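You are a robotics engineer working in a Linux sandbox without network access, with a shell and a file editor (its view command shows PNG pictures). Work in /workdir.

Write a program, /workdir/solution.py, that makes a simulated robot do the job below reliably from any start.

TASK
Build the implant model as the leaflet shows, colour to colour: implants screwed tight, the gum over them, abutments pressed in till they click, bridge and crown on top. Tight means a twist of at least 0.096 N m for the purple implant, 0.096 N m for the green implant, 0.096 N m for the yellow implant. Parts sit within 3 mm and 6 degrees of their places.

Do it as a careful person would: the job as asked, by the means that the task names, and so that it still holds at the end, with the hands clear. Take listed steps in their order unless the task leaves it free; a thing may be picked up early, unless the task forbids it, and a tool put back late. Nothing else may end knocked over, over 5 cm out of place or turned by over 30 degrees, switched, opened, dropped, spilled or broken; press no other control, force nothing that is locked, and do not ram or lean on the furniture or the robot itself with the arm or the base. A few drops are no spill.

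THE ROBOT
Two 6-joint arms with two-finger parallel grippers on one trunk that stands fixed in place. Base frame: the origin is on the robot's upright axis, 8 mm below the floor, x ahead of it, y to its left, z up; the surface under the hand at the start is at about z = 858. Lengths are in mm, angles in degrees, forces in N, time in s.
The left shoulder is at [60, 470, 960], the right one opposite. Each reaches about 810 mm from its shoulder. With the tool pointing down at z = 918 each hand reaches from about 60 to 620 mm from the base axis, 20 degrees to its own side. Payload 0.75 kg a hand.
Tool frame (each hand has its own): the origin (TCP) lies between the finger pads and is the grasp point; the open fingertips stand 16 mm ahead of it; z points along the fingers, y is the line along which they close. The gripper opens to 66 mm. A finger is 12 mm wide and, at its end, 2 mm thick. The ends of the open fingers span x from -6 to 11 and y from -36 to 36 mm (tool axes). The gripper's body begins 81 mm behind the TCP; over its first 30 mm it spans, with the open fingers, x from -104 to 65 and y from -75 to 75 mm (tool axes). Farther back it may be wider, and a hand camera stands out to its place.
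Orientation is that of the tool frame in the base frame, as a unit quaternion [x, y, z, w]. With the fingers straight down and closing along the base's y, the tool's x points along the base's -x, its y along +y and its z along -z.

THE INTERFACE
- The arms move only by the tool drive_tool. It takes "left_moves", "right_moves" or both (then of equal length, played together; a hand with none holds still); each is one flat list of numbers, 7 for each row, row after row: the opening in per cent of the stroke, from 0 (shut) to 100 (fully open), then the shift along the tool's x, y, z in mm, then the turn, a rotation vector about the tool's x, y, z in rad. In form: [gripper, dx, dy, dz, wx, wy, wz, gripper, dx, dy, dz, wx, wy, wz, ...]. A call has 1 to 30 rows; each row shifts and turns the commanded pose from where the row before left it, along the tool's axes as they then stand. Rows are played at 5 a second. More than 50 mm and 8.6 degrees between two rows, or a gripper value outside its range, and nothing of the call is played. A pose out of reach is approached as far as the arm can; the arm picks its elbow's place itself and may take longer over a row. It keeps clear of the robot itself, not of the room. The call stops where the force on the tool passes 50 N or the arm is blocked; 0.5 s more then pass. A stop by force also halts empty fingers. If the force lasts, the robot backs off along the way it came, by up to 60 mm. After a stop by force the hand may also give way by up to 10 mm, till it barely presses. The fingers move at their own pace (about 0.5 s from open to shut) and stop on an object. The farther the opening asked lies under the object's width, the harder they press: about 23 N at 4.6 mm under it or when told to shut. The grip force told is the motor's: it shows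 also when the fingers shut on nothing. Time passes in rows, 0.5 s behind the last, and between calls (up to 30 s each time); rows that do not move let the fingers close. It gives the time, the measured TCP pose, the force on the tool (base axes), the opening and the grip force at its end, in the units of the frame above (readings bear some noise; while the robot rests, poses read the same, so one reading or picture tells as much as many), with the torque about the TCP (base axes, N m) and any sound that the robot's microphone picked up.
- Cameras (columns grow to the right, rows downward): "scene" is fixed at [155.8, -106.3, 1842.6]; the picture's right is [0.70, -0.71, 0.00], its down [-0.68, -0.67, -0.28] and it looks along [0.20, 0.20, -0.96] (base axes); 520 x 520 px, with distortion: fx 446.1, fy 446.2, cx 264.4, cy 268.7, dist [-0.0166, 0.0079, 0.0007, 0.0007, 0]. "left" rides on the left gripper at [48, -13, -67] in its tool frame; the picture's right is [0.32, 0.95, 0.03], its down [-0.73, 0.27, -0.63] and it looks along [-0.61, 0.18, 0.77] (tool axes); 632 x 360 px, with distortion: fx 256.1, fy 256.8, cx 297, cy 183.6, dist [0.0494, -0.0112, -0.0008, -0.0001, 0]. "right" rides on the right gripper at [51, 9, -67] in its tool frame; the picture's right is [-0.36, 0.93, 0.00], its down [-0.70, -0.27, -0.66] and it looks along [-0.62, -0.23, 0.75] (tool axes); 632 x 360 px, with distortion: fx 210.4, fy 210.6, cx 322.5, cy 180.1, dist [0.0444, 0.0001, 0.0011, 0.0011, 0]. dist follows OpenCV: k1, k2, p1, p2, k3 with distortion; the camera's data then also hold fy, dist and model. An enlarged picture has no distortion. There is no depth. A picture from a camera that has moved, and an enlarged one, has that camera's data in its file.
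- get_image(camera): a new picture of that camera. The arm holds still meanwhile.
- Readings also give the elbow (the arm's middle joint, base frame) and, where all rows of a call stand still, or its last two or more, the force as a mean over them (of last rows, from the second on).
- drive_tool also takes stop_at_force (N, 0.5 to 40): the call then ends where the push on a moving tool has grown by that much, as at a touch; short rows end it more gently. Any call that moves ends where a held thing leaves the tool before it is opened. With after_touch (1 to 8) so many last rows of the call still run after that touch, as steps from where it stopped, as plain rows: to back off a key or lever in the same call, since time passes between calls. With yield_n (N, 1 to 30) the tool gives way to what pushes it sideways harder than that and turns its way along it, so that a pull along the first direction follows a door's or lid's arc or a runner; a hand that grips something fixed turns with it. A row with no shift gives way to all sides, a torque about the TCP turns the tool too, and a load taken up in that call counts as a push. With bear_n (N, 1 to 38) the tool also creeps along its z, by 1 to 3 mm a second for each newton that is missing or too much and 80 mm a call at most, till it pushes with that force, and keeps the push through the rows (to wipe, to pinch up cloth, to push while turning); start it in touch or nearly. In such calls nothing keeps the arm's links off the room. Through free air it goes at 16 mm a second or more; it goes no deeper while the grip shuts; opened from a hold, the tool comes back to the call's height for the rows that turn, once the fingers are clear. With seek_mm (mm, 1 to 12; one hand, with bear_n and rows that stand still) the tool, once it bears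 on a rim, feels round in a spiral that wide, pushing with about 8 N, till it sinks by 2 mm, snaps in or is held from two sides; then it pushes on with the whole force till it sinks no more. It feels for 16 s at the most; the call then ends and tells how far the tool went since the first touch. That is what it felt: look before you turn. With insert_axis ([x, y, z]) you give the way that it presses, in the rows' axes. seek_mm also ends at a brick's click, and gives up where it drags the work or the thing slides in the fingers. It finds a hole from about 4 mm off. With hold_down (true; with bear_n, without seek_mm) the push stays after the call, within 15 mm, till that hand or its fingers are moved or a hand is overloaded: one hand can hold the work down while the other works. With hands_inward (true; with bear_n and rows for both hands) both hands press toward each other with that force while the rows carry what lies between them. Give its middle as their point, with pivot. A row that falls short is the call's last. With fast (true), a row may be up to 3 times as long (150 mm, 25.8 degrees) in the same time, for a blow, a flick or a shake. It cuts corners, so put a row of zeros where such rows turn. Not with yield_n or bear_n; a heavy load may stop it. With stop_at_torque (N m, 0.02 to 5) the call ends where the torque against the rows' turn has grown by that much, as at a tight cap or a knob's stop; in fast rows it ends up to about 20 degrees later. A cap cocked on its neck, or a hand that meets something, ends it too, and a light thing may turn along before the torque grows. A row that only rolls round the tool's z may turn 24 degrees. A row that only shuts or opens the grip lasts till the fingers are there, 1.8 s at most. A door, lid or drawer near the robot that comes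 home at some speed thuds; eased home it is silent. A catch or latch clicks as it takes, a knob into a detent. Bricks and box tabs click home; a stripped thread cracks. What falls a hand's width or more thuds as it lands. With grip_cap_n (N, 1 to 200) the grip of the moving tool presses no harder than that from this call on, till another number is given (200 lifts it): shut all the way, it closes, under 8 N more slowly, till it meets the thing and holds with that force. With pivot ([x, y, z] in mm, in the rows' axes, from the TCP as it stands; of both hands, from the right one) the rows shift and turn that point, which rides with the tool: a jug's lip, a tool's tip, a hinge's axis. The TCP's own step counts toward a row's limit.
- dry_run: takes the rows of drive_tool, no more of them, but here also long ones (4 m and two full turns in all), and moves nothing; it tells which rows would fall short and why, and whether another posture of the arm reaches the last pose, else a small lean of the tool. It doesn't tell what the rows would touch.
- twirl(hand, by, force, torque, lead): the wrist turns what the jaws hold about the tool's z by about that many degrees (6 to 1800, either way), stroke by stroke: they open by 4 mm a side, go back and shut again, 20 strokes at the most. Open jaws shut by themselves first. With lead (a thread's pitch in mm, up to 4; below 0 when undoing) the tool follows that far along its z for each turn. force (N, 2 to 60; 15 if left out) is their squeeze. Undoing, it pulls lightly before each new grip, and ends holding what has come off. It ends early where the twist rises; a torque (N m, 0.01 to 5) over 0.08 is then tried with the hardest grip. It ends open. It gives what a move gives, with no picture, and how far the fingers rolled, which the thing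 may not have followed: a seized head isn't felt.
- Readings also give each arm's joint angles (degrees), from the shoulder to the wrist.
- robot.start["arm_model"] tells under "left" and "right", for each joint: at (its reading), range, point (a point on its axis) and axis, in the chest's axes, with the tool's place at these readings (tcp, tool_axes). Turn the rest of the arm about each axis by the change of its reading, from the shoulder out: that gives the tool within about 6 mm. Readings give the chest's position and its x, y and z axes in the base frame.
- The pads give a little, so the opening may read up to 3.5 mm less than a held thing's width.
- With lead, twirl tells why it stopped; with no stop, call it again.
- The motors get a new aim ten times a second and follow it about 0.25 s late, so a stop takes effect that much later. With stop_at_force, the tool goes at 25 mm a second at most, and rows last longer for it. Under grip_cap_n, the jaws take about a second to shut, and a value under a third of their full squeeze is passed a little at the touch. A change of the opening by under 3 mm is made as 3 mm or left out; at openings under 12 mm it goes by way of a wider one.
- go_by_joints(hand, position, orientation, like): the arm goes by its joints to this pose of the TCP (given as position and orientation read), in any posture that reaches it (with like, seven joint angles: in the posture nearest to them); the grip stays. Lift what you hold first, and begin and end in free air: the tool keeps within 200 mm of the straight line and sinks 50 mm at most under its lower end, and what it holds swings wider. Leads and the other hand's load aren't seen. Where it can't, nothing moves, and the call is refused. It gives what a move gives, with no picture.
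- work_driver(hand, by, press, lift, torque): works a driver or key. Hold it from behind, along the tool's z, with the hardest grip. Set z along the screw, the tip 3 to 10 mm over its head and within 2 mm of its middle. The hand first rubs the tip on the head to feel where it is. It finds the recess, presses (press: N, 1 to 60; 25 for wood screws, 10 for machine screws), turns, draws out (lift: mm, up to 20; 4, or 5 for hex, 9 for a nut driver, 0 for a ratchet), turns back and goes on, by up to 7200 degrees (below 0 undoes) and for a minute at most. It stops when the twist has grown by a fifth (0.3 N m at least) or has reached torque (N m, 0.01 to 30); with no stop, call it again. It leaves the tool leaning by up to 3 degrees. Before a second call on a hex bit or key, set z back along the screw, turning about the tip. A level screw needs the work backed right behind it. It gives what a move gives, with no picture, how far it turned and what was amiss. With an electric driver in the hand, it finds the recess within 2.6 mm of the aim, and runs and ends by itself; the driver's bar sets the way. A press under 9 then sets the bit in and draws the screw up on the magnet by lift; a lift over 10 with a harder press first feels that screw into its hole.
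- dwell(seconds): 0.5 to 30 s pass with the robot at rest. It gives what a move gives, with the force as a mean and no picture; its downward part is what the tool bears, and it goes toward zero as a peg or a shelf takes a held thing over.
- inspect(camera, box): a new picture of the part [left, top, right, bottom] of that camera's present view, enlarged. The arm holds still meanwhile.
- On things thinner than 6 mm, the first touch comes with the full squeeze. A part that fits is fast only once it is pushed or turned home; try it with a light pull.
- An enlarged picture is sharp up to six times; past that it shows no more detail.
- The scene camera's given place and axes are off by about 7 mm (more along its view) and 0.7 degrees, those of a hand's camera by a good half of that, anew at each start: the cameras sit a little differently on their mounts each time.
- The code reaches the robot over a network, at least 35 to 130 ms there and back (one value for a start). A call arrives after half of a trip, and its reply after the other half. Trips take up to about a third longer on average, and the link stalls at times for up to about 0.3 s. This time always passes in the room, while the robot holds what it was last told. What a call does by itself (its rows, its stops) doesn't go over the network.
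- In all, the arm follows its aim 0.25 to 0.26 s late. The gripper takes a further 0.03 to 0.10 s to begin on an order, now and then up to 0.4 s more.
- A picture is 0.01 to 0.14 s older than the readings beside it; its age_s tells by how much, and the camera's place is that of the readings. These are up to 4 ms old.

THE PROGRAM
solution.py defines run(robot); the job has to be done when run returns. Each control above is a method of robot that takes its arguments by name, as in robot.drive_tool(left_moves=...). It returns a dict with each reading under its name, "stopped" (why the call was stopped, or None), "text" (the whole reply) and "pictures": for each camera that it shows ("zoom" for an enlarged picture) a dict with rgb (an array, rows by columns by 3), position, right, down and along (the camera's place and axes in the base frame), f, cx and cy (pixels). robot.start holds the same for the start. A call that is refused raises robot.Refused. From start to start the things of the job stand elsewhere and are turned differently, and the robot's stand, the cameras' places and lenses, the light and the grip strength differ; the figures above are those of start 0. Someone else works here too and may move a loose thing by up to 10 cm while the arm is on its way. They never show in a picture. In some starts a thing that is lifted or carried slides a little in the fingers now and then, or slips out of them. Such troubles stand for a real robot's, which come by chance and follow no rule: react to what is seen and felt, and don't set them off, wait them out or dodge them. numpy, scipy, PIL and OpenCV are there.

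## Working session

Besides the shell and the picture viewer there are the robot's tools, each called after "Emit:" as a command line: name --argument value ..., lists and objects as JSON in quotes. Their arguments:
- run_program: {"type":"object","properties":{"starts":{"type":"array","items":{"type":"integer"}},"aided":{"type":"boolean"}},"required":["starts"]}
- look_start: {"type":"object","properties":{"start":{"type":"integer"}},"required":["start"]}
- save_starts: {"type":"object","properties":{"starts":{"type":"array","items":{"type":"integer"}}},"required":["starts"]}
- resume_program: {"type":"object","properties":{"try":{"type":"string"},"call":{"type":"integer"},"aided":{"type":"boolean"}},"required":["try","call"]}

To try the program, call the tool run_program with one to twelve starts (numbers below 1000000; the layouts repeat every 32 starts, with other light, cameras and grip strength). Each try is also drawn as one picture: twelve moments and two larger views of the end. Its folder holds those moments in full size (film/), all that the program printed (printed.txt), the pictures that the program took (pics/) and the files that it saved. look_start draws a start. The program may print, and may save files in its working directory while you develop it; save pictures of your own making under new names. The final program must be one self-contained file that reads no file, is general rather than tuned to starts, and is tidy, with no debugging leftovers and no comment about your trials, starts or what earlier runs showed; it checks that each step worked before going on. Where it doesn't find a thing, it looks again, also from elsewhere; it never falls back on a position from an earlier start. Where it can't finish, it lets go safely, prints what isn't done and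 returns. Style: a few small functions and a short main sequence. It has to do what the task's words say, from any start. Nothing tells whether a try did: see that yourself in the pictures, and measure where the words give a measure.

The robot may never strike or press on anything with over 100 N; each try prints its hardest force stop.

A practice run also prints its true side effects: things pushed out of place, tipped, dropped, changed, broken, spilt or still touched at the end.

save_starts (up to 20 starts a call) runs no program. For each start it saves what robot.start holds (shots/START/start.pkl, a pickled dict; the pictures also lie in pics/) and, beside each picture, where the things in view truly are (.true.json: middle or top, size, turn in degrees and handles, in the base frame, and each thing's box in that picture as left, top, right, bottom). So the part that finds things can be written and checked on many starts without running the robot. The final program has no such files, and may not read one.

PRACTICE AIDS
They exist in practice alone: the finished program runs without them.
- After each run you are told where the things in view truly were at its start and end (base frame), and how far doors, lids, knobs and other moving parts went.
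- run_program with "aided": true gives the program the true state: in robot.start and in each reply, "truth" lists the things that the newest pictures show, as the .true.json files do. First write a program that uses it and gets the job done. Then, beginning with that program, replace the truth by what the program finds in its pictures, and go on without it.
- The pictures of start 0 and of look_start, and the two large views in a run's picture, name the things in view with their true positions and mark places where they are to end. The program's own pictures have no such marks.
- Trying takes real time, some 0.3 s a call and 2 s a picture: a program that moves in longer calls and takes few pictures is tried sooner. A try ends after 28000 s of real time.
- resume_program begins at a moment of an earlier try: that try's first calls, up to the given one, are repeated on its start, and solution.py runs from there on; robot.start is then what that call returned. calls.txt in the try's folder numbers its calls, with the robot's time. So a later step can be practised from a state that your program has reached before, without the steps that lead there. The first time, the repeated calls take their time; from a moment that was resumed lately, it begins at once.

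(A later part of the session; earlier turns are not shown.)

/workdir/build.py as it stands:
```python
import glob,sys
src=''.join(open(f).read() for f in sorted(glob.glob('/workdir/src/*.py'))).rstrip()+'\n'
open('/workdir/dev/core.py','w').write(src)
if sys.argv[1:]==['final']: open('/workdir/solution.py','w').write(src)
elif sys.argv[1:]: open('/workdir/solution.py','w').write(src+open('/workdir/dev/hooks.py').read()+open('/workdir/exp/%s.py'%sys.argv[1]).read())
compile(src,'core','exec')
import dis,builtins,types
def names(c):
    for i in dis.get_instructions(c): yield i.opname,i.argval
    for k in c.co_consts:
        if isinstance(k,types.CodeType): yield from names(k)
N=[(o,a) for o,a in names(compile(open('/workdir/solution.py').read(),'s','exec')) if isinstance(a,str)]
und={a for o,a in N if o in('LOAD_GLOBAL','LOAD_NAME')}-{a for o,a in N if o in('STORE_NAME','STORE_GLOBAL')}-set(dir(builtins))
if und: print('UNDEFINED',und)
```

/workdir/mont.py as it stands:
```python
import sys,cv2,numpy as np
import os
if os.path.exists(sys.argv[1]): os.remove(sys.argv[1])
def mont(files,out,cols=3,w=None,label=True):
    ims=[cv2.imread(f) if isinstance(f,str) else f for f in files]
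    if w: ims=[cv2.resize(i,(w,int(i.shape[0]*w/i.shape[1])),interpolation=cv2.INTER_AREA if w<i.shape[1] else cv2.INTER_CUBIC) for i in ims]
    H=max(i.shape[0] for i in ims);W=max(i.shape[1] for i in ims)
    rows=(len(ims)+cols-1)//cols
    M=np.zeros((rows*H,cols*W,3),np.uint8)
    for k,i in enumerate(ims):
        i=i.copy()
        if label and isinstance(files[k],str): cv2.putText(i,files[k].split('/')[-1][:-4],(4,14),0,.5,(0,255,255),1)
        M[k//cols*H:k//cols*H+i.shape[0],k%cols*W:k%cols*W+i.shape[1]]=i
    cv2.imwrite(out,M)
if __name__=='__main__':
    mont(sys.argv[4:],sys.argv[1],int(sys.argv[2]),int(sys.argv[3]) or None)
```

```bash
cd /workdir; R=runs/051_start200; f(){ for t in "$@"; do n=$(grep inspect $R/calls.txt | sed -n ${t}p | cut -d' ' -f1); printf "$R/pics/%03d_zoom.png " $n; done; }; python mont.py tmp/m.png 6 260 $(f 59 62 64 65 66 67 68 69 70 71 83 84 85 86 87 117 175 178 179 180 181 197 198 199 200 215 216 217 218 233 234 235 236 237 238 241 242 243 244 259 260 261 262 277 278 279 280 281)
```

```text
[ WARN:0@0.011] global loadsave.cpp:275 findDecoder imread_('runs/051_start200/pics/131_zoom.png'): can't open/read file: check file path/integrity
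[ WARN:0@0.011] global loadsave.cpp:275 findDecoder imread_('runs/051_start200/pics/179_zoom.png'): can't open/read file: check file path/integrity
[ WARN:0@0.011] global loadsave.cpp:275 findDecoder imread_('runs/051_start200/pics/204_zoom.png'): can't open/read file: check file path/integrity
[ WARN:0@0.011] global loadsave.cpp:275 findDecoder imread_('runs/051_start200/pics/220_zoom.png'): can't open/read file: check file path/integrity
[ WARN:0@0.011] global loadsave.cpp:275 findDecoder imread_('runs/051_start200/pics/222_zoom.png'): can't open/read file: check file path/integrity
[ WARN:0@0.011] global loadsave.cpp:275 findDecoder imread_('runs/051_start200/pics/251_zoom.png'): can't open/read file: check file path/integrity
[ WARN:0@0.011] global loadsave.cpp:275 findDecoder imread_('runs/051_start200/pics/280_zoom.png'): can't open/read file: check file path/integrity
[ WARN:0@0.011] global loadsave.cpp:275 findDecoder imread_('runs/051_start200/pics/308_zoom.png'): can't open/read file: check file path/integrity
[ WARN:0@0.011] global loadsave.cpp:275 findDecoder imread_('runs/051_start200/pics/345_zoom.png'): can't open/read file: check file path/integrity
[ WARN:0@0.011] global loadsave.cpp:275 findDecoder imread_('runs/051_start200/pics/365_zoom.png'): can't open/read file: check file path/integrity
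[ WARN:0@0.020] global loadsave.cpp:275 findDecoder imread_('runs/051_start200/pics/431_zoom.png'): can't open/read file: check file path/integrity
[ WARN:0@0.020] global loadsave.cpp:275 findDecoder imread_('runs/051_start200/pics/474_zoom.png'): can't open/read file: check file path/integrity
[ WARN:0@0.020] global loadsave.cpp:275 findDecoder imread_('runs/051_start200/pics/539_zoom.png'): can't open/read file: check file path/integrity
[ WARN:0@0.020] global loadsave.cpp:275 findDecoder imread_('runs/051_start200/pics/543_zoom.png'): can't open/read file: check file path/integrity
[ WARN:0@0.020] global loadsave.cpp:275 findDecoder imread_('runs/051_start200/pics/767_zoom.png'): can't open/read file: check file path/integrity
[ WARN:0@0.020] global loadsave.cpp:275 findDecoder imread_('runs/051_start200/pics/986_zoom.png'): can't open/read file: check file path/integrity
[ WARN:0@0.020] global loadsave.cpp:275 findDecoder imread_('runs/051_start200/pics/990_zoom.png'): can't open/read file: check file path/integrity
[ WARN:0@0.020] global loadsave.cpp:275 findDecoder imread_('runs/051_start200/pics/998_zoom.png'): can't open/read file: check file path/integrity
[ WARN:0@0.020] global loadsave.cpp:275 findDecoder imread_('runs/051_start200/pics/1000_zoom.png'): can't open/read file: check file path/integrity
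[ WARN:0@0.020] global loadsave.cpp:275 findDecoder imread_('runs/051_start200/pics/1006_zoom.png'): can't open/read file: check file path/integrity
[ WARN:0@0.020] global loadsave.cpp:275 findDecoder imread_('runs/051_start200/pics/1035_zoom.png'): can't open/read file: check file path/integrity
[ WARN:0@0.020] global loadsave.cpp:275 findDecoder imread_('runs/051_start200/pics/1041_zoom.png'): can't open/read file: check file path/integrity
[ WARN:0@0.020] global loadsave.cpp:275 findDecoder imread_('runs/051_start200/pics/1043_zoom.png'): can't open/read file: check file path/integrity
[ WARN:0@0.020] global loadsave.cpp:275 findDecoder imread_('runs/051_start200/pics/1049_zoom.png'): can't open/read file: check file path/integrity
[ WARN:0@0.020] global loadsave.cpp:275 findDecoder imread_('runs/051_start200/pics/1075_zoom.png'): can't open/read file: check file path/integrity
[ WARN:0@0.032] global loadsave.cpp:275 findDecoder imread_('runs/051_start200/pics/1092_zoom.png'): can't open/read file: check file path/integrity
[ WARN:0@0.040] global loadsave.cpp:275 findDecoder imread_('runs/051_start200/pics/1126_zoom.png'): can't open/read file: check file path/integrity
[ WARN:0@0.046] global loadsave.cpp:275 findDecoder imread_('runs/051_start200/pics/1130_zoom.png'): can't open/read file: check file path/integrity
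[ WARN:0@0.046] global loadsave.cpp:275 findDecoder imread_('runs/051_start200/pics/1144_zoom.png'): can't open/read file: check file path/integrity
[ WARN:0@0.046] global loadsave.cpp:275 findDecoder imread_('runs/051_start200/pics/1147_zoom.png'): can't open/read file: check file path/integrity
[ WARN:0@0.046] global loadsave.cpp:275 findDecoder imread_('runs/051_start200/pics/1151_zoom.png'): can't open/read file: check file path/integrity
[ WARN:0@0.046] global loadsave.cpp:275 findDecoder imread_('runs/051_start200/pics/1163_zoom.png'): can't open/read file: check file path/integrity
[ WARN:0@0.064] global loadsave.cpp:275 findDecoder imread_('runs/051_start200/pics/1206_zoom.png'): can't open/read file: check file path/integrity
[ WARN:0@0.064] global loadsave.cpp:275 findDecoder imread_('runs/051_start200/pics/1208_zoom.png'): can't open/read file: check file path/integrity
[ WARN:0@0.064] global loadsave.cpp:275 findDecoder imread_('runs/051_start200/pics/1214_zoom.png'): can't open/read file: check file path/integrity
[ WARN:0@0.064] global loadsave.cpp:275 findDecoder imread_('runs/051_start200/pics/1240_zoom.png'): can't open/read file: check file path/integrity
[ WARN:0@0.070] global loadsave.cpp:275 findDecoder imread_('runs/051_start200/pics/1251_zoom.png'): can't open/read file: check file path/integrity
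[ WARN:0@0.076] global loadsave.cpp:275 findDecoder imread_('runs/051_start200/pics/1266_zoom.png'): can't open/read file: check file path/integrity
Traceback (most recent call last):
  File "/workdir/mont.py", line 16, in <module>
    mont(sys.argv[4:],sys.argv[1],int(sys.argv[2]),int(sys.argv[3]) or None)
    ~~~~^^^^^^^^^^^^^^^^^^^^^^^^^^^^^^^^^^^^^^^^^^^^^^^^^^^^^^^^^^^^^^^^^^^^
  File "/workdir/mont.py", line 6, in mont
    if w: ims=[cv2.resize(i,(w,int(i.shape[0]*w/i.shape[1])),interpolation=cv2.INTER_AREA if w<i.shape[1] else cv2.INTER_CUBIC) for i in ims]
                                   ^^^^^^^
AttributeError: 'NoneType' object has no attribute 'shape'
```

View /workdir/tmp/m.png

```text
The path /workdir/tmp/m.png does not exist. Please provide a valid path.
```

```bash
cd /workdir; R=runs/051_start200; ls $R/pics | grep zoom.png | sort -n > tmp/l.txt; wc -l tmp/l.txt; f(){ for t in "$@"; do printf "$R/pics/%s " $(sed -n ${t}p tmp/l.txt); done; }; python mont.py tmp/m.png 6 260 $(f 59 62 64 65 66 67 68 69 70 83 84 85 86 179 180 181 197 198 199 215 216 217 233 234 235 236 237 241 242 243 259 260 261 277 278 279 280 281); sed -n 85,135p $R/calls.txt | tr '\n' ';'
```

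```text
281 tmp/l.txt
85 111.7 s drive_tool;86 113.1 s drive_tool;87 114.2 s drive_tool;88 116.2 s drive_tool;89 117.4 s drive_tool;90 118.5 s drive_tool;91 119.7 s drive_tool;92 120.8 s drive_tool;93 122.0 s drive_tool;94 123.9 s drive_tool;95 124.0 s inspect;96 131.0 s drive_tool;97 132.6 s drive_tool;98 132.6 s inspect;99 133.8 s drive_tool;100 133.9 s inspect;101 135.7 s drive_tool;102 136.9 s drive_tool;103 138.0 s drive_tool;104 140.2 s drive_tool;105 141.3 s drive_tool;106 142.5 s drive_tool;107 144.2 s drive_tool;108 145.4 s drive_tool;109 147.2 s drive_tool;110 147.2 s inspect;111 152.1 s drive_tool;112 152.2 s inspect;113 153.4 s drive_tool;114 154.8 s drive_tool;115 155.9 s drive_tool;116 157.1 s drive_tool;117 158.2 s drive_tool;118 159.4 s drive_tool;119 160.5 s drive_tool;120 162.5 s drive_tool;121 163.7 s drive_tool;122 164.9 s drive_tool;123 166.1 s drive_tool;124 168.4 s drive_tool;125 171.0 s drive_tool;126 172.5 s drive_tool;127 174.3 s drive_tool;128 175.4 s drive_tool;129 177.0 s drive_tool;130 181.0 s drive_tool;131 181.1 s inspect;132 182.3 s drive_tool;133 184.2 s drive_tool;134 185.4 s drive_tool;135 186.6 s drive_tool;
```

View /workdir/tmp/m.png

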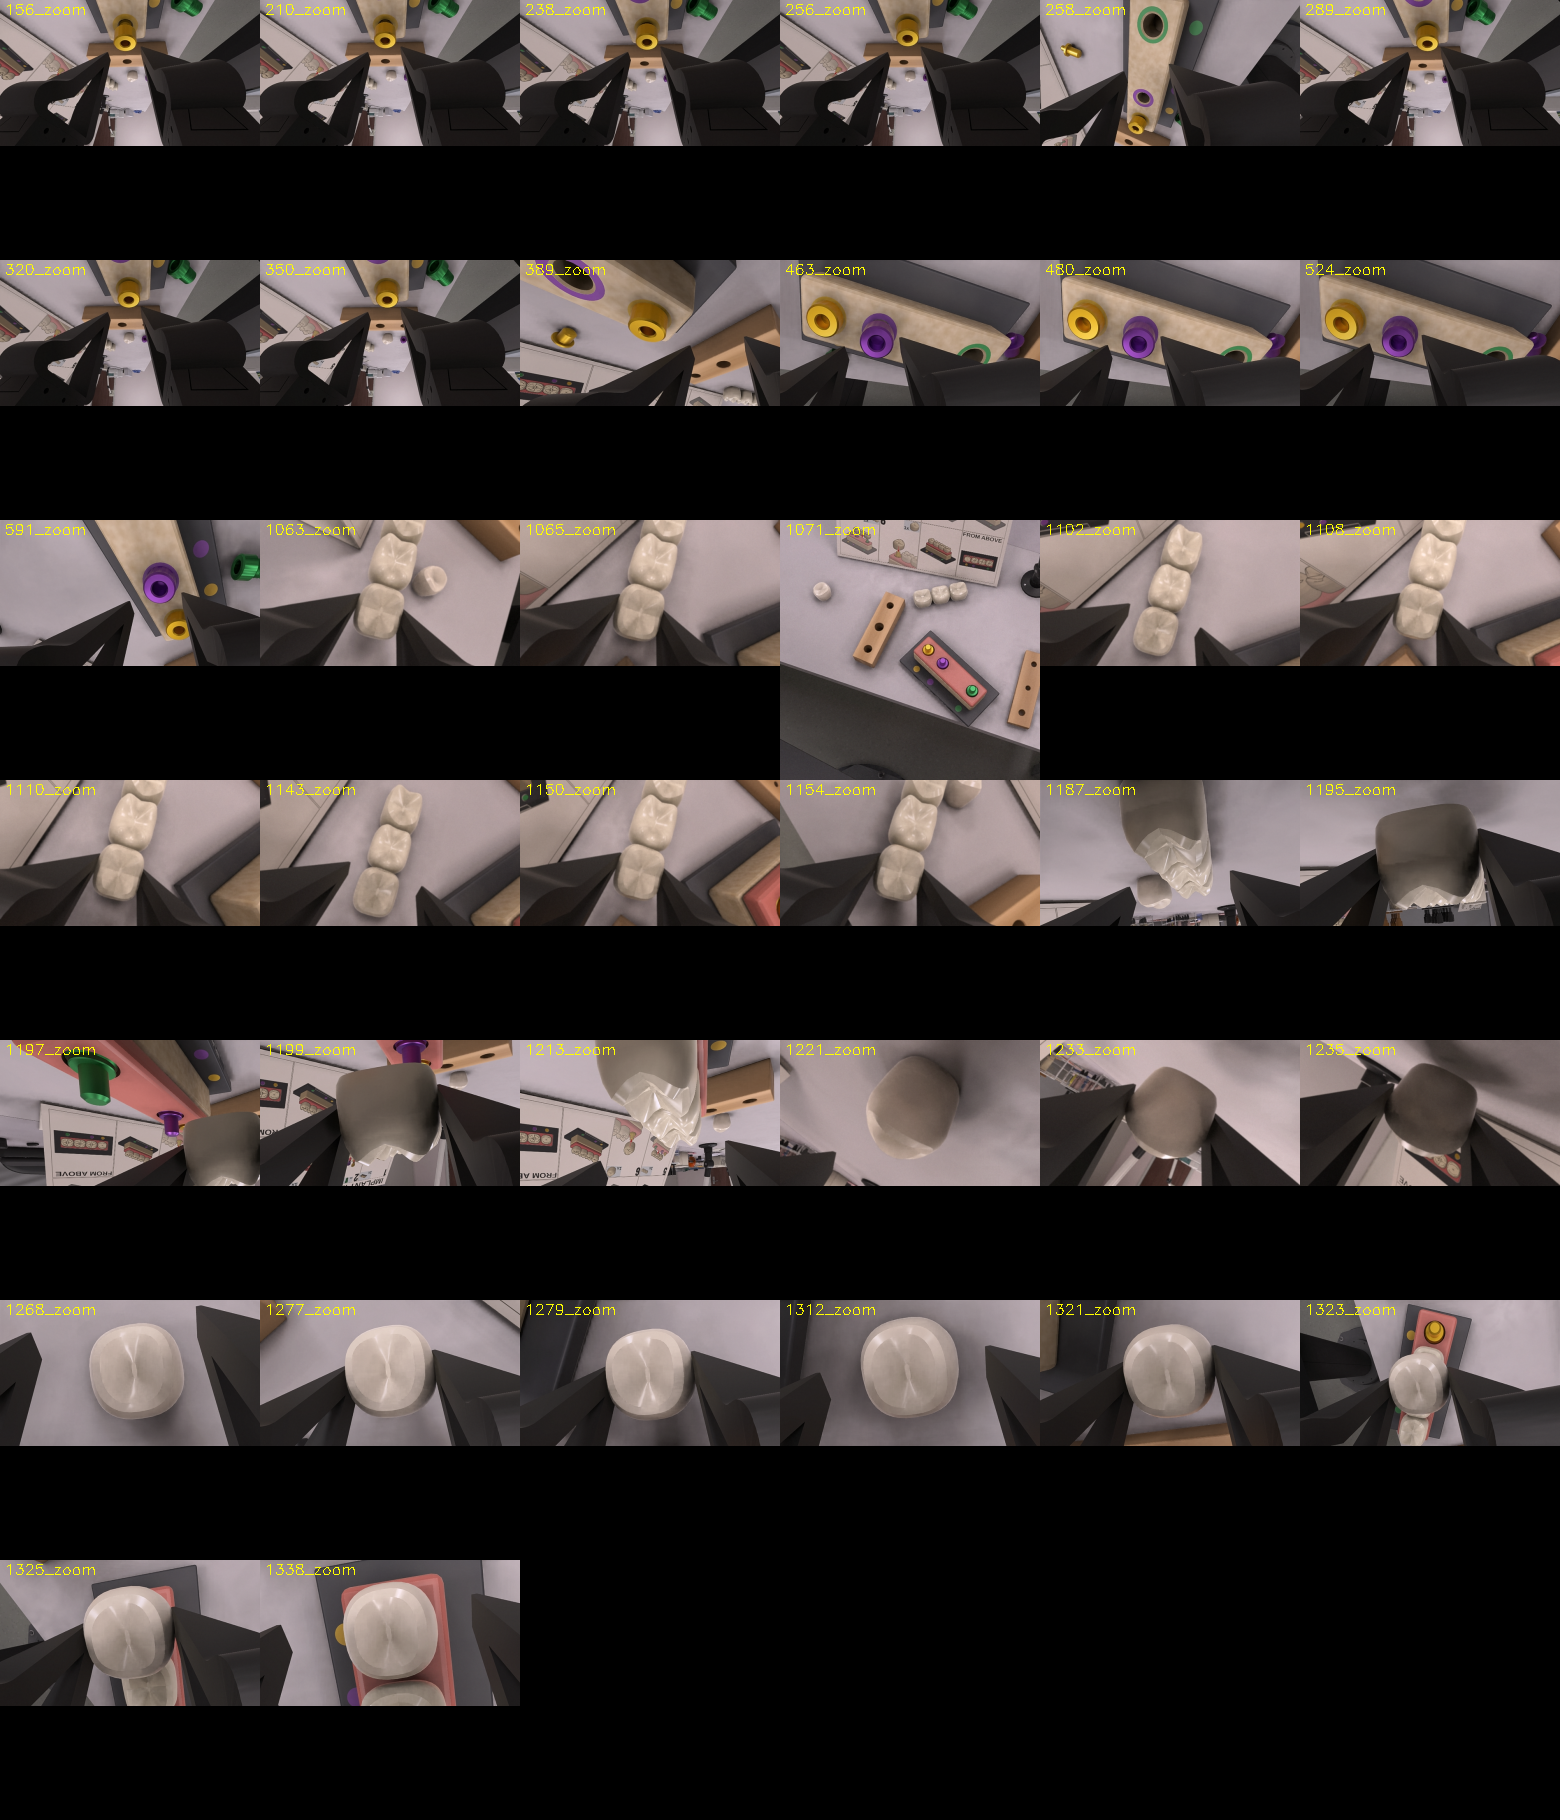

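```bash
cd /workdir; python build.py all
```

```text
(no output)
```

Emit:
run_program --starts '[200,232,202,203,204,205,206,207,209,210,211,212]' --aided true

```text
start 200: the program ran to its end; ended at 2877 s after 1490 calls; force stops 0; side effects: none; picture: runs/052_start200/film.png
truly, at the start (base frame, mm): gum mask middle [597.0, -315.0, 849.0], turned -170.0 degrees; single crown middle [467.0, 213.0, 858.0], turned -25.0 degrees; dental bridge middle [561.0, 291.0, 858.0], turned -71.0 degrees; purple implant middle [405.0, 240.0, 852.0], turned 163.0 degrees; green implant middle [403.0, -22.0, 852.0], turned -138.0 degrees; yellow implant middle [425.0, -81.0, 851.0], turned -24.0 degrees; green abutment middle [634.0, -250.0, 851.0], turned -130.0 degrees; yellow abutment middle [635.0, -55.0, 851.0], turned 73.0 degrees; purple abutment middle [468.0, -210.0, 851.0], turned -156.0 degrees; jawbone model middle [498.0, -85.0, 870.0], turned -84.0 degrees; implant stand middle [486.0, 84.0, 859.0], turned -87.0 degrees; abutment stand middle [534.0, -248.0, 851.0], turned -82.0 degrees
truly, at the end (base frame, mm): gum mask middle [463.0, -97.0, 906.0], turned -122.0 degrees; single crown middle [467.0, 213.0, 858.0], turned -25.0 degrees; dental bridge middle [612.0, -46.0, 858.0], turned -52.0 degrees; purple implant middle [474.0, -79.0, 890.0], turned -19.0 degrees; green implant middle [430.0, -150.0, 890.0], turned -7.0 degrees; yellow implant middle [496.0, -43.0, 890.0], turned -16.0 degrees; green abutment middle [430.0, -150.0, 919.0], turned 118.0 degrees; yellow abutment middle [496.0, -43.0, 919.0], turned -2.0 degrees; purple abutment middle [474.0, -79.0, 919.0], turned 143.0 degrees; jawbone model middle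 [463.0, -97.0, 870.0], turned -121.0 degrees
truly, parts that move: end lamp swivel turns from -70 (shut) to 70 (open) degrees: 0 at the start, 0 to 0 on the way, 0 at the end; end lamp lower arm turns from -30 (shut) to 30 (open) degrees: 0 at the start, 0 to 0 on the way, 0 at the end; teaching lamp swivel turns from -70 (shut) to 70 (open) degrees: -0 at the start, -0 to -0 on the way, -0 at the end; syringe screw plunger turns from 0 (shut) to 360 (open) degrees: 0 at the start, 0 to 0 on the way, 0 at the end; syringe screw plunger turns from 0 (shut) to 360 (open) degrees: 0 at the start, 0 to 0 on the way, 0 at the end; syringe screw plunger turns from 0 (shut) to 360 (open) degrees: 0 at the start, 0 to 0 on the way, 0 at the end
VERDICT 2 False

start 232: the program ran to its end; ended at 1806 s after 1168 calls; force stops 0; side effects: none; picture: runs/052_start232/film.png
truly, at the start (base frame, mm): gum mask middle [597.0, -315.0, 849.0], turned -170.0 degrees; single crown middle [467.0, 213.0, 858.0], turned -25.0 degrees; dental bridge middle [561.0, 291.0, 858.0], turned -71.0 degrees; purple implant middle [412.0, 239.0, 852.0], turned 41.0 degrees; green implant middle [402.0, -19.0, 852.0], turned 164.0 degrees; yellow implant middle [423.0, -76.0, 852.0], turned 79.0 degrees; green abutment middle [633.0, -239.0, 851.0], turned -130.0 degrees; yellow abutment middle [628.0, -59.0, 851.0], turned 46.0 degrees; purple abutment middle [468.0, -207.0, 851.0], turned 45.0 degrees; implant stand middle [486.0, 84.0, 859.0], turned -87.0 degrees; abutment stand middle [534.0, -248.0, 851.0], turned -82.0 degrees; jawbone model middle [498.0, -85.0, 870.0], turned -84.0 degrees
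truly, at the end (base frame, mm): gum mask middle [485.0, -88.0, 906.0], turned -82.0 degrees; single crown middle [476.0, -26.0, 932.0], turned -82.0 degrees; dental bridge middle [488.0, -108.0, 932.0], turned -82.0 degrees; purple implant middle [482.0, -67.0, 890.0], turned -56.0 degrees; green implant middle [494.0, -150.0, 890.0], turned 7.0 degrees; yellow implant middle [476.0, -26.0, 890.0], turned 38.0 degrees; yellow abutment middle [476.0, -26.0, 919.0], turned 27.0 degrees; purple abutment middle [482.0, -67.0, 919.0], turned 155.0 degrees
truly, parts that move: end lamp swivel turns from -70 (shut) to 70 (open) degrees: 0 at the start, 0 to 0 on the way, 0 at the end; end lamp lower arm turns from -30 (shut) to 30 (open) degrees: 0 at the start, 0 to 0 on the way, 0 at the end; syringe screw plunger turns from 0 (shut) to 360 (open) degrees: 0 at the start, 0 to 0 on the way, 0 at the end; syringe screw plunger turns from 0 (shut) to 360 (open) degrees: -0 at the start, -0 to -0 on the way, -0 at the end; syringe screw plunger turns from 0 (shut) to 360 (open) degrees: 0 at the start, 0 to 0 on the way, 0 at the end; syringe screw plunger turns from 0 (shut) to 360 (open) degrees: 0 at the start, 0 to 0 on the way, 0 at the end; syringe screw plunger turns from 0 (shut) to 360 (open) degrees: 0 at the start, 0 to 0 on the way, 0 at the end; syringe screw plunger turns from 0 (shut) to 360 (open) degrees: 0 at the start, 0 to 0 on the way, 0 at the end
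VERDICT OK False

start 202: the program ran to its end; ended at 1096 s after 680 calls; force stops 0; side effects: none; picture: runs/052_start202/film.png
truly, at the start (base frame, mm): gum mask middle [390.0, -242.0, 864.0], turned -13.0 degrees; single crown middle [433.0, 348.0, 872.0], turned 22.0 degrees; dental bridge middle [341.0, 282.0, 872.0], turned 178.0 degrees; purple implant middle [465.0, 291.0, 867.0], turned 68.0 degrees; green implant middle [451.0, 81.0, 867.0], turned -138.0 degrees; yellow implant middle [328.0, 341.0, 866.0], turned 6.0 degrees; green abutment middle [530.0, -124.0, 865.0], turned -77.0 degrees; yellow abutment middle [474.0, -221.0, 871.0], turned -96.0 degrees; purple abutment middle [420.0, -198.0, 865.0], turned -141.0 degrees; jawbone model middle [360.0, 35.0, 884.0], turned -93.0 degrees; implant stand middle [388.0, 204.0, 874.0], turned -85.0 degrees; abutment stand middle [443.0, -155.0, 866.0], turned -110.0 degrees; end lamp lower arm middle [634.0, -84.0, 1134.0], turned to 0.0 degrees (shut -30.0, open 30.0); implant model leaflet middle [612.0, 223.0, 986.0], turned -90.0 degrees; end lamp swivel middle [603.0, -105.0, 902.0], turned to 0.0 degrees (shut -70.0, open 70.0)
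truly, at the end (base frame, mm): gum mask middle [352.0, 38.0, 918.0], turned -94.0 degrees; single crown middle [357.0, 99.0, 944.0], turned -96.0 degrees; dental bridge middle [351.0, 19.0, 944.0], turned 86.0 degrees; green implant middle [347.0, -22.0, 904.0], turned -36.0 degrees; yellow implant middle [358.0, 99.0, 904.0], turned -47.0 degrees; yellow abutment middle [358.0, 99.0, 931.0], turned 177.0 degrees; purple abutment middle [354.0, 59.0, 931.0], turned 177.0 degrees; jawbone model middle [353.0, 39.0, 884.0], turned -95.0 degrees; implant stand middle [388.0, 204.0, 874.0], turned -85.0 degrees; abutment stand middle [443.0, -155.0, 866.0], turned -110.0 degrees
truly, parts that move: end lamp lower arm turns from -30 (shut) to 30 (open) degrees: 0 at the start, 0 to 0 on the way, 0 at the end; end lamp swivel turns from -70 (shut) to 70 (open) degrees: 0 at the start, 0 to 0 on the way, 0 at the end; teaching lamp lower arm turns from -30 (shut) to 30 (open) degrees: 0 at the start, 0 to 0 on the way, 0 at the end; syringe screw plunger turns from 0 (shut) to 360 (open) degrees: 0 at the start, 0 to 0 on the way, 0 at the end; teaching lamp swivel turns from -70 (shut) to 70 (open) degrees: -0 at the start, -0 to -0 on the way, -0 at the end; syringe screw plunger turns from 0 (shut) to 360 (open) degrees: 0 at the start, 0 to 0 on the way, 0 at the end; syringe screw plunger turns from 0 (shut) to 360 (open) degrees: 0 at the start, 0 to 0 on the way, 0 at the end; syringe screw plunger turns from 0 (shut) to 360 (open) degrees: -0 at the start, -0 to -0 on the way, -0 at the end
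VERDICT OK False

start 203: the program ran to its end; ended at 1441 s after 843 calls; force stops 0; side effects: none; picture: runs/052_start203/film.png
truly, at the start (base frame, mm): gum mask middle [485.0, -407.0, 859.0], turned 156.0 degrees; single crown middle [521.0, -121.0, 867.0], turned -72.0 degrees; dental bridge middle [470.0, 304.0, 867.0], turned 17.0 degrees; purple implant middle [445.0, 110.0, 861.0], turned -40.0 degrees; green implant middle [333.0, -135.0, 862.0], turned 124.0 degrees; yellow implant middle [478.0, 189.0, 861.0], turned -158.0 degrees; green abutment middle [382.0, -369.0, 865.0], turned -19.0 degrees; yellow abutment middle [537.0, -298.0, 865.0], turned -147.0 degrees; purple abutment middle [533.0, -217.0, 860.0], turned 103.0 degrees; implant stand middle [458.0, 29.0, 874.0], turned -157.0 degrees; jawbone model middle [427.0, -126.0, 878.0], turned -96.0 degrees; abutment stand middle [434.0, -298.0, 874.0], turned -41.0 degrees; end lamp lower arm middle [690.0, -267.0, 1129.0], turned to 0.0 degrees (shut -30.0, open 30.0); implant model leaflet middle [707.0, 21.0, 977.0], turned -102.0 degrees
truly, at the end (base frame, mm): gum mask middle [426.0, -126.0, 911.0], turned -96.0 degrees; single crown middle [433.0, -68.0, 936.0], turned -96.0 degrees; dental bridge middle [425.0, -146.0, 936.0], turned -96.0 degrees; purple implant middle [429.0, -107.0, 897.0], turned 179.0 degrees; green implant middle [421.0, -184.0, 897.0], turned -136.0 degrees; yellow implant middle [433.0, -68.0, 897.0], turned -143.0 degrees; jawbone model middle [427.0, -126.0, 878.0], turned -96.0 degrees; abutment stand middle [434.0, -298.0, 874.0], turned -41.0 degrees
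truly, parts that move: end lamp lower arm turns from -30 (shut) to 30 (open) degrees: 0 at the start, 0 to 0 on the way, 0 at the end; end lamp swivel turns from -70 (shut) to 70 (open) degrees: 0 at the start, 0 to 0 on the way, 0 at the end; syringe screw plunger turns from 0 (shut) to 360 (open) degrees: 0 at the start, 0 to 0 on the way, 0 at the end; syringe screw plunger turns from 0 (shut) to 360 (open) degrees: 0 at the start, 0 to 0 on the way, 0 at the end; syringe screw plunger turns from 0 (shut) to 360 (open) degrees: 0 at the start, 0 to 0 on the way, 0 at the end; teaching lamp swivel turns from -70 (shut) to 70 (open) degrees: -0 at the start, -0 to -0 on the way, -0 at the end
VERDICT OK False

start 204: the program ran to its end; ended at 1496 s after 934 calls; force stops 0; side effects: none; picture: runs/052_start204/film.png
truly, at the start (base frame, mm): gum mask middle [434.0, -254.0, 852.0], turned -12.0 degrees; single crown middle [390.0, 350.0, 861.0], turned -116.0 degrees; dental bridge middle [470.0, 235.0, 861.0], turned 176.0 degrees; purple implant middle [363.0, 281.0, 855.0], turned 79.0 degrees; green implant middle [513.0, 346.0, 856.0], turned -24.0 degrees; yellow implant middle [352.0, 138.0, 855.0], turned -150.0 degrees; green abutment middle [561.0, -237.0, 854.0], turned -69.0 degrees; yellow abutment middle [535.0, -194.0, 860.0], turned -110.0 degrees; purple abutment middle [522.0, -50.0, 854.0], turned -93.0 degrees; jawbone model middle [424.0, -15.0, 873.0], turned -93.0 degrees; abutment stand middle [434.0, -175.0, 855.0], turned -90.0 degrees; implant stand middle [454.0, 164.0, 862.0], turned -97.0 degrees; end lamp lower arm middle [695.0, -122.0, 1122.0], turned to 0.0 degrees (shut -30.0, open 30.0);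 end lamp swivel middle [664.0, -144.0, 890.0], turned to 0.0 degrees (shut -70.0, open 70.0)
truly, at the end (base frame, mm): gum mask middle [421.0, -15.0, 908.0], turned -92.0 degrees; single crown middle [423.0, 47.0, 933.0], turned 89.0 degrees; dental bridge middle [421.0, -35.0, 933.0], turned -92.0 degrees; purple implant middle [422.0, 6.0, 893.0], turned 145.0 degrees; green implant middle [420.0, -75.0, 893.0], turned 137.0 degrees; yellow implant middle [424.0, 47.0, 893.0], turned -122.0 degrees; abutment stand middle [434.0, -175.0, 855.0], turned -90.0 degrees; jawbone model middle [422.0, -14.0, 873.0], turned -92.0 degrees; implant stand middle [468.0, 172.0, 862.0], turned -97.0 degrees
truly, parts that move: end lamp lower arm turns from -30 (shut) to 30 (open) degrees: 0 at the start, 0 to 0 on the way, 0 at the end; end lamp swivel turns from -70 (shut) to 70 (open) degrees: 0 at the start, 0 to 0 on the way, 0 at the end; syringe screw plunger turns from 0 (shut) to 360 (open) degrees: 0 at the start, 0 to 0 on the way, 0 at the end; syringe screw plunger turns from 0 (shut) to 360 (open) degrees: 0 at the start, 0 to 0 on the way, 0 at the end; syringe screw plunger turns from 0 (shut) to 360 (open) degrees: 0 at the start, 0 to 0 on the way, 0 at the end; teaching lamp lower arm turns from -30 (shut) to 30 (open) degrees: 0 at the start, 0 to 0 on the way, 0 at the end; syringe screw plunger turns from 0 (shut) to 360 (open) degrees: 0 at the start, 0 to 0 on the way, 0 at the end; syringe screw plunger turns from 0 (shut) to 360 (open) degrees: 0 at the start, 0 to 0 on the way, 0 at the end
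VERDICT OK False

start 205: the program ran to its end; ended at 1223 s after 789 calls; force stops 0; side effects: none; picture: runs/052_start205/film.png
truly, at the start (base frame, mm): gum mask middle [392.0, -259.0, 861.0], turned -27.0 degrees; single crown middle [431.0, 268.0, 870.0], turned -147.0 degrees; dental bridge middle [550.0, -9.0, 870.0], turned -110.0 degrees; purple implant middle [443.0, 210.0, 864.0], turned -20.0 degrees; green implant middle [547.0, 318.0, 864.0], turned 72.0 degrees; yellow implant middle [499.0, 377.0, 864.0], turned 113.0 degrees; green abutment middle [364.0, 40.0, 863.0], turned -114.0 degrees; yellow abutment middle [485.0, -220.0, 863.0], turned 93.0 degrees; purple abutment middle [543.0, -88.0, 863.0], turned 58.0 degrees; jawbone model middle [438.0, -6.0, 881.0], turned -101.0 degrees; abutment stand middle [453.0, -177.0, 864.0], turned -94.0 degrees; implant stand middle [493.0, 157.0, 877.0], turned -156.0 degrees; end lamp lower arm middle [686.0, -167.0, 1132.0], turned to 0.0 degrees (shut -30.0, open 30.0); end lamp swivel middle [651.0, -182.0, 900.0], turned to 0.0 degrees (shut -70.0, open 70.0)
truly, at the end (base frame, mm): gum mask middle [427.0, 7.0, 914.0], turned -95.0 degrees; single crown middle [433.0, 66.0, 938.0], turned 83.0 degrees; dental bridge middle [425.0, -12.0, 938.0], turned -96.0 degrees; purple implant middle [429.0, 27.0, 900.0], turned -73.0 degrees; green implant middle [420.0, -50.0, 900.0], turned -5.0 degrees; yellow implant middle [433.0, 66.0, 900.0], turned -9.0 degrees; green abutment middle [420.0, -50.0, 926.0], turned -165.0 degrees; yellow abutment middle [433.0, 66.0, 926.0], turned -106.0 degrees; jawbone model middle [427.0, 8.0, 881.0], turned -96.0 degrees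; abutment stand middle [465.0, -157.0, 864.0], turned -94.0 degrees
truly, parts that move: end lamp lower arm turns from -30 (shut) to 30 (open) degrees: 0 at the start, 0 to 0 on the way, 0 at the end; end lamp swivel turns from -70 (shut) to 70 (open) degrees: 0 at the start, 0 to 0 on the way, 0 at the end; teaching lamp lower arm turns from -30 (shut) to 30 (open) degrees: 0 at the start, 0 to 0 on the way, 0 at the end; syringe screw plunger turns from 0 (shut) to 360 (open) degrees: 0 at the start, 0 to 0 on the way, 0 at the end; syringe screw plunger turns from 0 (shut) to 360 (open) degrees: 0 at the start, 0 to 0 on the way, 0 at the end; teaching lamp swivel turns from -70 (shut) to 70 (open) degrees: -0 at the start, -0 to -0 on the way, -0 at the end; syringe screw plunger turns from 0 (shut) to 360 (open) degrees: 0 at the start, 0 to 0 on the way, 0 at the end
VERDICT OK False

start 206: the program ran to its end; ended at 1339 s after 864 calls; force stops 0; side effects: none; picture: runs/052_start206/film.png
truly, at the start (base frame, mm): gum mask middle [435.0, -194.0, 866.0], turned 3.0 degrees; single crown middle [359.0, 297.0, 875.0], turned -161.0 degrees; dental bridge middle [479.0, 312.0, 875.0], turned 16.0 degrees; purple implant middle [364.0, 412.0, 869.0], turned -146.0 degrees; green implant middle [541.0, 36.0, 869.0], turned -178.0 degrees; yellow implant middle [512.0, 140.0, 869.0], turned 143.0 degrees; green abutment middle [501.0, -151.0, 868.0], turned -6.0 degrees; yellow abutment middle [389.0, -157.0, 873.0], turned -122.0 degrees; purple abutment middle [551.0, -18.0, 868.0], turned 67.0 degrees; implant stand middle [416.0, 225.0, 882.0], turned 23.0 degrees; jawbone model middle [419.0, 64.0, 886.0], turned -84.0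 degrees; abutment stand middle [432.0, -100.0, 868.0], turned -93.0 degrees; implant model leaflet middle [685.0, 209.0, 984.0], turned -90.0 degrees; end lamp lower arm middle [705.0, -18.0, 1136.0], turned to 0.0 degrees (shut -30.0, open 30.0); end lamp swivel middle [677.0, -43.0, 904.0], turned to 0.0 degrees (shut -70.0, open 70.0)
truly, at the end (base frame, mm): gum mask middle [410.0, 73.0, 920.0], turned -88.0 degrees; single crown middle [408.0, 133.0, 945.0], turned 93.0 degrees; dental bridge middle [411.0, 53.0, 945.0], turned 92.0 degrees; purple implant middle [410.0, 93.0, 905.0], turned -103.0 degrees; yellow implant middle [409.0, 133.0, 905.0], turned -164.0 degrees; green abutment middle [413.0, 13.0, 932.0], turned -17.0 degrees; yellow abutment middle [409.0, 133.0, 932.0], turned 34.0 degrees; implant stand middle [416.0, 225.0, 882.0], turned 23.0 degrees; jawbone model middle [411.0, 73.0, 886.0], turned -88.0 degrees; abutment stand middle [432.0, -100.0, 868.0], turned -93.0 degrees
truly, parts that move: end lamp lower arm turns from -30 (shut) to 30 (open) degrees: 0 at the start, 0 to 0 on the way, 0 at the end; end lamp swivel turns from -70 (shut) to 70 (open) degrees: 0 at the start, 0 to 0 on the way, 0 at the end; syringe screw plunger turns from 0 (shut) to 360 (open) degrees: 0 at the start, 0 to 0 on the way, 0 at the end; syringe screw plunger turns from 0 (shut) to 360 (open) degrees: -0 at the start, -0 to -0 on the way, -0 at the end; syringe screw plunger turns from 0 (shut) to 360 (open) degrees: -0 at the start, -0 to -0 on the way, -0 at the end; syringe screw plunger turns from 0 (shut) to 360 (open) degrees: 0 at the start, 0 to 0 on the way, 0 at the end; syringe screw plunger turns from 0 (shut) to 360 (open) degrees: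 0 at the start, 0 to 0 on the way, 0 at the end; syringe screw plunger turns from 0 (shut) to 360 (open) degrees: 0 at the start, 0 to 0 on the way, 0 at the end
VERDICT OK False

start 207: the program ran to its end; ended at 1719 s after 1027 calls; force stops 0; side effects: none; picture: runs/052_start207/film.png
truly, at the start (base frame, mm): gum mask middle [334.0, -337.0, 854.0], turned 0.0 degrees; single crown middle [337.0, 179.0, 863.0], turned 162.0 degrees; dental bridge middle [462.0, 151.0, 863.0], turned 4.0 degrees; purple implant middle [503.0, 332.0, 857.0], turned 105.0 degrees; green implant middle [347.0, 278.0, 858.0], turned -29.0 degrees; yellow implant middle [496.0, -11.0, 857.0], turned -134.0 degrees; green abutment middle [449.0, -291.0, 856.0], turned -15.0 degrees; yellow abutment middle [500.0, -98.0, 856.0], turned 139.0 degrees; purple abutment middle [513.0, -203.0, 861.0], turned 149.0 degrees; implant stand middle [418.0, 83.0, 864.0], turned -105.0 degrees; jawbone model middle [391.0, -68.0, 874.0], turned -100.0 degrees; abutment stand middle [389.0, -238.0, 857.0], turned -86.0 degrees; end lamp lower arm middle [650.0, -210.0, 1125.0], turned to 0.0 degrees (shut -30.0, open 30.0); implant model leaflet middle [645.0, 53.0, 976.0], turned -94.0 degrees; end lamp swivel middle [617.0, -229.0, 893.0], turned to 0.0 degrees (shut -70.0, open 70.0)
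truly, at the end (base frame, mm): gum mask middle [386.0, -74.0, 907.0], turned -102.0 degrees; single crown middle [399.0, -15.0, 932.0], turned 78.0 degrees; dental bridge middle [382.0, -92.0, 932.0], turned 78.0 degrees; purple implant middle [391.0, -54.0, 893.0], turned -5.0 degrees; green implant middle [374.0, -130.0, 893.0], turned 50.0 degrees; yellow implant middle [399.0, -16.0, 893.0], turned 84.0 degrees; yellow abutment middle [399.0, -15.0, 919.0], turned -14.0 degrees; abutment stand middle [389.0, -238.0, 857.0], turned -86.0 degrees; jawbone model middle [386.0, -73.0, 874.0], turned -102.0 degrees; implant stand middle [418.0, 83.0, 864.0], turned -105.0 degrees
truly, parts that move: end lamp lower arm turns from -30 (shut) to 30 (open) degrees: 0 at the start, 0 to 0 on the way, 0 at the end; end lamp swivel turns from -70 (shut) to 70 (open) degrees: 0 at the start, 0 to 0 on the way, 0 at the end; teaching lamp lower arm turns from -30 (shut) to 30 (open) degrees: 0 at the start, 0 to 0 on the way, 0 at the end; syringe screw plunger turns from 0 (shut) to 360 (open) degrees: 0 at the start, 0 to 0 on the way, 0 at the end; teaching lamp swivel turns from -70 (shut) to 70 (open) degrees: -0 at the start, -0 to -0 on the way, -0 at the end; syringe screw plunger turns from 0 (shut) to 360 (open) degrees: 0 at the start, 0 to 0 on the way, 0 at the end; syringe screw plunger turns from 0 (shut) to 360 (open) degrees: -0 at the start, -0 to -0 on the way, -0 at the end; syringe screw plunger turns from 0 (shut) to 360 (open) degrees: -0 at the start, -0 to -0 on the way, -0 at the end
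VERDICT OK False

start 209: the program ran to its end; ended at 1486 s after 830 calls; force stops 0; side effects: none; picture: runs/052_start209/film.png
truly, at the start (base frame, mm): gum mask middle [357.0, -385.0, 852.0], turned 10.0 degrees; single crown middle [489.0, 216.0, 861.0], turned 146.0 degrees; dental bridge middle [405.0, 106.0, 861.0], turned 2.0 degrees; purple implant middle [526.0, 157.0, 855.0], turned 137.0 degrees; green implant middle [513.0, -65.0, 855.0], turned -107.0 degrees; yellow implant middle [521.0, 83.0, 855.0], turned -175.0 degrees; green abutment middle [302.0, -348.0, 854.0], turned -128.0 degrees; yellow abutment middle [282.0, -175.0, 854.0], turned 137.0 degrees; purple abutment middle [467.0, -372.0, 854.0], turned -149.0 degrees; abutment stand middle [382.0, -293.0, 854.0], turned -98.0 degrees; end lamp lower arm middle [650.0, -281.0, 1123.0], turned to 0.0 degrees (shut -30.0, open 30.0); jawbone model middle [397.0, -135.0, 872.0], turned -104.0 degrees; teaching lamp lower arm middle [788.0, 502.0, 1107.0], turned to 0.0 degrees (shut -30.0, open 30.0); end lamp swivel middle [617.0, -298.0, 891.0], turned to 0.0 degrees (shut -70.0, open 70.0); teaching lamp swivel middle [732.0, 487.0, 891.0], turned to -0.0 degrees (shut -70.0, open 70.0)
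truly, at the end (base frame, mm): gum mask middle [395.0, -134.0, 905.0], turned -103.0 degrees; single crown middle [409.0, -77.0, 929.0], turned 76.0 degrees; dental bridge middle [390.0, -154.0, 929.0], turned -104.0 degrees; purple implant middle [400.0, -116.0, 891.0], turned -40.0 degrees; yellow implant middle [409.0, -78.0, 891.0], turned 3.0 degrees; jawbone model middle [395.0, -134.0, 872.0], turned -104.0 degrees; abutment stand middle [382.0, -293.0, 854.0], turned -98.0 degrees; implant stand middle [423.0, 26.0, 867.0], turned 2.0 degrees
truly, parts that move: end lamp lower arm turns from -30 (shut) to 30 (open) degrees: 0 at the start, 0 to 0 on the way, 0 at the end; teaching lamp lower arm turns from -30 (shut) to 30 (open) degrees: 0 at the start, 0 to 0 on the way, 0 at the end; end lamp swivel turns from -70 (shut) to 70 (open) degrees: 0 at the start, 0 to 0 on the way, 0 at the end; teaching lamp swivel turns from -70 (shut) to 70 (open) degrees: -0 at the start, -0 to -0 on the way, -0 at the end; syringe screw plunger turns from 0 (shut) to 360 (open) degrees: -0 at the start, -0 to -0 on the way, -0 at the end
VERDICT OK False

start 210: the program ran to its end; ended at 1495 s after 910 calls; force stops 0; side effects: none; picture: runs/052_start210/film.png
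truly, at the start (base frame, mm): gum mask middle [511.0, -378.0, 851.0], turned 7.0 degrees; single crown middle [483.0, 157.0, 860.0], turned -146.0 degrees; dental bridge middle [376.0, 171.0, 860.0], turned -28.0 degrees; purple implant middle [349.0, -77.0, 854.0], turned -121.0 degrees; green implant middle [515.0, 261.0, 855.0], turned 74.0 degrees; yellow implant middle [334.0, 267.0, 854.0], turned 113.0 degrees; green abutment middle [506.0, -333.0, 853.0], turned 105.0 degrees; yellow abutment middle [549.0, -40.0, 853.0], turned 32.0 degrees; purple abutment middle [622.0, -317.0, 858.0], turned -40.0 degrees; implant stand middle [432.0, 31.0, 861.0], turned -76.0 degrees; abutment stand middle [481.0, -299.0, 854.0], turned -85.0 degrees; jawbone model middle [438.0, -140.0, 871.0], turned -84.0 degrees; end lamp lower arm middle [724.0, -220.0, 1122.0], turned to 0.0 degrees (shut -30.0, open 30.0); end lamp swivel middle [696.0, -245.0, 890.0], turned to 0.0 degrees (shut -70.0, open 70.0); implant model leaflet middle [681.0, 23.0, 975.0], turned -85.0 degrees
truly, at the end (base frame, mm): gum mask middle [436.0, -144.0, 905.0], turned -86.0 degrees; single crown middle [432.0, -84.0, 930.0], turned 92.0 degrees; dental bridge middle [437.0, -164.0, 930.0], turned 94.0 degrees; purple implant middle [435.0, -124.0, 891.0], turned 5.0 degrees; green implant middle [440.0, -203.0, 891.0], turned 172.0 degrees; yellow implant middle [432.0, -85.0, 891.0], turned 97.0 degrees; green abutment middle [440.0, -203.0, 917.0], turned 174.0 degrees; yellow abutment middle [432.0, -84.0, 917.0], turned -42.0 degrees; jawbone model middle [436.0, -144.0, 871.0], turned -86.0 degrees; implant stand middle [432.0, 31.0, 861.0], turned -76.0 degrees
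truly, parts that move: end lamp lower arm turns from -30 (shut) to 30 (open) degrees: 0 at the start, 0 to 0 on the way, 0 at the end; end lamp swivel turns from -70 (shut) to 70 (open) degrees: 0 at the start, 0 to 0 on the way, 0 at the end; syringe screw plunger turns from 0 (shut) to 360 (open) degrees: -0 at the start, -0 to -0 on the way, -0 at the end; syringe screw plunger turns from 0 (shut) to 360 (open) degrees: -0 at the start, -0 to -0 on the way, -0 at the end; syringe screw plunger turns from 0 (shut) to 360 (open) degrees: -0 at the start, -0 to -0 on the way, -0 at the end; teaching lamp lower arm turns from -30 (shut) to 30 (open) degrees: 0 at the start, 0 to 0 on the way, 0 at the end; syringe screw plunger turns from 0 (shut) to 360 (open) degrees: -0 at the start, -0 to -0 on the way, -0 at the end; syringe screw plunger turns from 0 (shut) to 360 (open) degrees: -0 at the start, -0 to -0 on the way, -0 at the end
VERDICT OK False

start 211: the program ran to its end; ended at 1188 s after 752 calls; force stops 0; side effects: none; picture: runs/052_start211/film.png
truly, at the start (base frame, mm): gum mask middle [438.0, -301.0, 855.0], turned 18.0 degrees; single crown middle [433.0, 378.0, 864.0], turned -140.0 degrees; dental bridge middle [440.0, 245.0, 864.0], turned -141.0 degrees; purple implant middle [304.0, 294.0, 858.0], turned -140.0 degrees; green implant middle [531.0, 52.0, 858.0], turned 25.0 degrees; yellow implant middle [356.0, 371.0, 858.0], turned -137.0 degrees; green abutment middle [420.0, -309.0, 868.0], turned 16.0 degrees; yellow abutment middle [620.0, -116.0, 857.0], turned 111.0 degrees; purple abutment middle [568.0, -283.0, 862.0], turned -115.0 degrees; jawbone model middle [420.0, -27.0, 875.0], turned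 -85.0 degrees; abutment stand middle [460.0, -185.0, 857.0], turned -81.0 degrees; implant stand middle [414.0, 145.0, 865.0], turned -101.0 degrees; end lamp lower arm middle [706.0, -98.0, 1125.0], turned to 0.0 degrees (shut -30.0, open 30.0); end lamp swivel middle [678.0, -124.0, 894.0], turned to 0.0 degrees (shut -70.0, open 70.0); implant model leaflet middle [653.0, 193.0, 971.0], turned -82.0 degrees
truly, at the end (base frame, mm): gum mask middle [415.0, -25.0, 909.0], turned -82.0 degrees; single crown middle [407.0, 35.0, 934.0], turned 98.0 degrees; dental bridge middle [418.0, -44.0, 934.0], turned 97.0 degrees; purple implant middle [413.0, -5.0, 895.0], turned -178.0 degrees; green implant middle [423.0, -84.0, 895.0], turned -102.0 degrees; yellow implant middle [408.0, 35.0, 895.0], turned -41.0 degrees; yellow abutment middle [408.0, 35.0, 921.0], turned 12.0 degrees; implant stand middle [414.0, 145.0, 865.0], turned -101.0 degrees; jawbone model middle [415.0, -24.0, 875.0], turned -83.0 degrees; abutment stand middle [460.0, -185.0, 857.0], turned -81.0 degrees
truly, parts that move: end lamp lower arm turns from -30 (shut) to 30 (open) degrees: 0 at the start, 0 to 0 on the way, 0 at the end; end lamp swivel turns from -70 (shut) to 70 (open) degrees: 0 at the start, 0 to 0 on the way, 0 at the end; teaching lamp lower arm turns from -30 (shut) to 30 (open) degrees: 0 at the start, 0 to 0 on the way, 0 at the end; syringe screw plunger turns from 0 (shut) to 360 (open) degrees: 0 at the start, 0 to 0 on the way, 0 at the end; syringe screw plunger turns from 0 (shut) to 360 (open) degrees: 0 at the start, 0 to 0 on the way, 0 at the end; syringe screw plunger turns from 0 (shut) to 360 (open) degrees: 0 at the start, 0 to 0 on the way, 0 at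 the end; syringe screw plunger turns from 0 (shut) to 360 (open) degrees: 0 at the start, 0 to 0 on the way, 0 at the end; syringe screw plunger turns from 0 (shut) to 360 (open) degrees: -0 at the start, -0 to -0 on the way, -0 at the end
VERDICT OK False

start 212: the program ran to its end; ended at 1763 s after 1098 calls; force stops 0; side effects: none; picture: runs/052_start212/film.png
truly, at the start (base frame, mm): gum mask middle [508.0, -283.0, 863.0], turned 11.0 degrees; single crown middle [306.0, 334.0, 872.0], turned 52.0 degrees; dental bridge middle [411.0, 238.0, 872.0], turned 7.0 degrees; purple implant middle [487.0, 78.0, 867.0], turned -143.0 degrees; green implant middle [428.0, 390.0, 867.0], turned -60.0 degrees; yellow implant middle [495.0, 46.0, 866.0], turned 107.0 degrees; green abutment middle [423.0, -230.0, 866.0], turned -52.0 degrees; yellow abutment middle [536.0, -173.0, 871.0], turned -169.0 degrees; purple abutment middle [569.0, -273.0, 869.0], turned 158.0 degrees; abutment stand middle [420.0, -191.0, 866.0], turned -87.0 degrees; implant stand middle [421.0, 133.0, 874.0], turned -87.0 degrees; jawbone model middle [419.0, -36.0, 884.0], turned -84.0 degrees; end lamp lower arm middle [705.0, -120.0, 1133.0], turned to 0.0 degrees (shut -30.0, open 30.0); end lamp swivel middle [676.0, -145.0, 902.0], turned to 0.0 degrees (shut -70.0, open 70.0); implant model leaflet middle [677.0, 106.0, 985.0], turned -95.0 degrees
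truly, at the end (base frame, mm): gum mask middle [406.0, -35.0, 920.0], turned -82.0 degrees; single crown middle [397.0, 29.0, 947.0], turned -83.0 degrees; dental bridge middle [408.0, -55.0, 947.0], turned -83.0 degrees; purple implant middle [403.0, -13.0, 905.0], turned -13.0 degrees; green implant middle [413.0, -96.0, 905.0], turned -17.0 degrees; yellow implant middle [397.0, 28.0, 905.0], turned -41.0 degrees; green abutment middle [413.0, -96.0, 933.0], turned -33.0 degrees; abutment stand middle [390.0, -174.0, 866.0], turned -87.0 degrees; implant stand middle [421.0, 133.0, 874.0], turned -87.0 degrees; jawbone model middle [405.0, -34.0, 884.0], turned -83.0 degrees
truly, parts that move: end lamp lower arm turns from -30 (shut) to 30 (open) degrees: 0 at the start, 0 to 0 on the way, 0 at the end; end lamp swivel turns from -70 (shut) to 70 (open) degrees: 0 at the start, 0 to 0 on the way, 0 at the end; teaching lamp lower arm turns from -30 (shut) to 30 (open) degrees: 0 at the start, 0 to 0 on the way, 0 at the end; syringe screw plunger turns from 0 (shut) to 360 (open) degrees: 0 at the start, 0 to 0 on the way, 0 at the end; syringe screw plunger turns from 0 (shut) to 360 (open) degrees: 0 at the start, 0 to 0 on the way, 0 at the end; syringe screw plunger turns from 0 (shut) to 360 (open) degrees: 0 at the start, 0 to 0 on the way, 0 at the end; syringe screw plunger turns from 0 (shut) to 360 (open) degrees: 0 at the start, 0 to 0 on the way, 0 at the end; syringe screw plunger turns from 0 (shut) to 360 (open) degrees: 0 at the start, 0 to 0 on the way, 0 at the end
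VERDICT OK False
```

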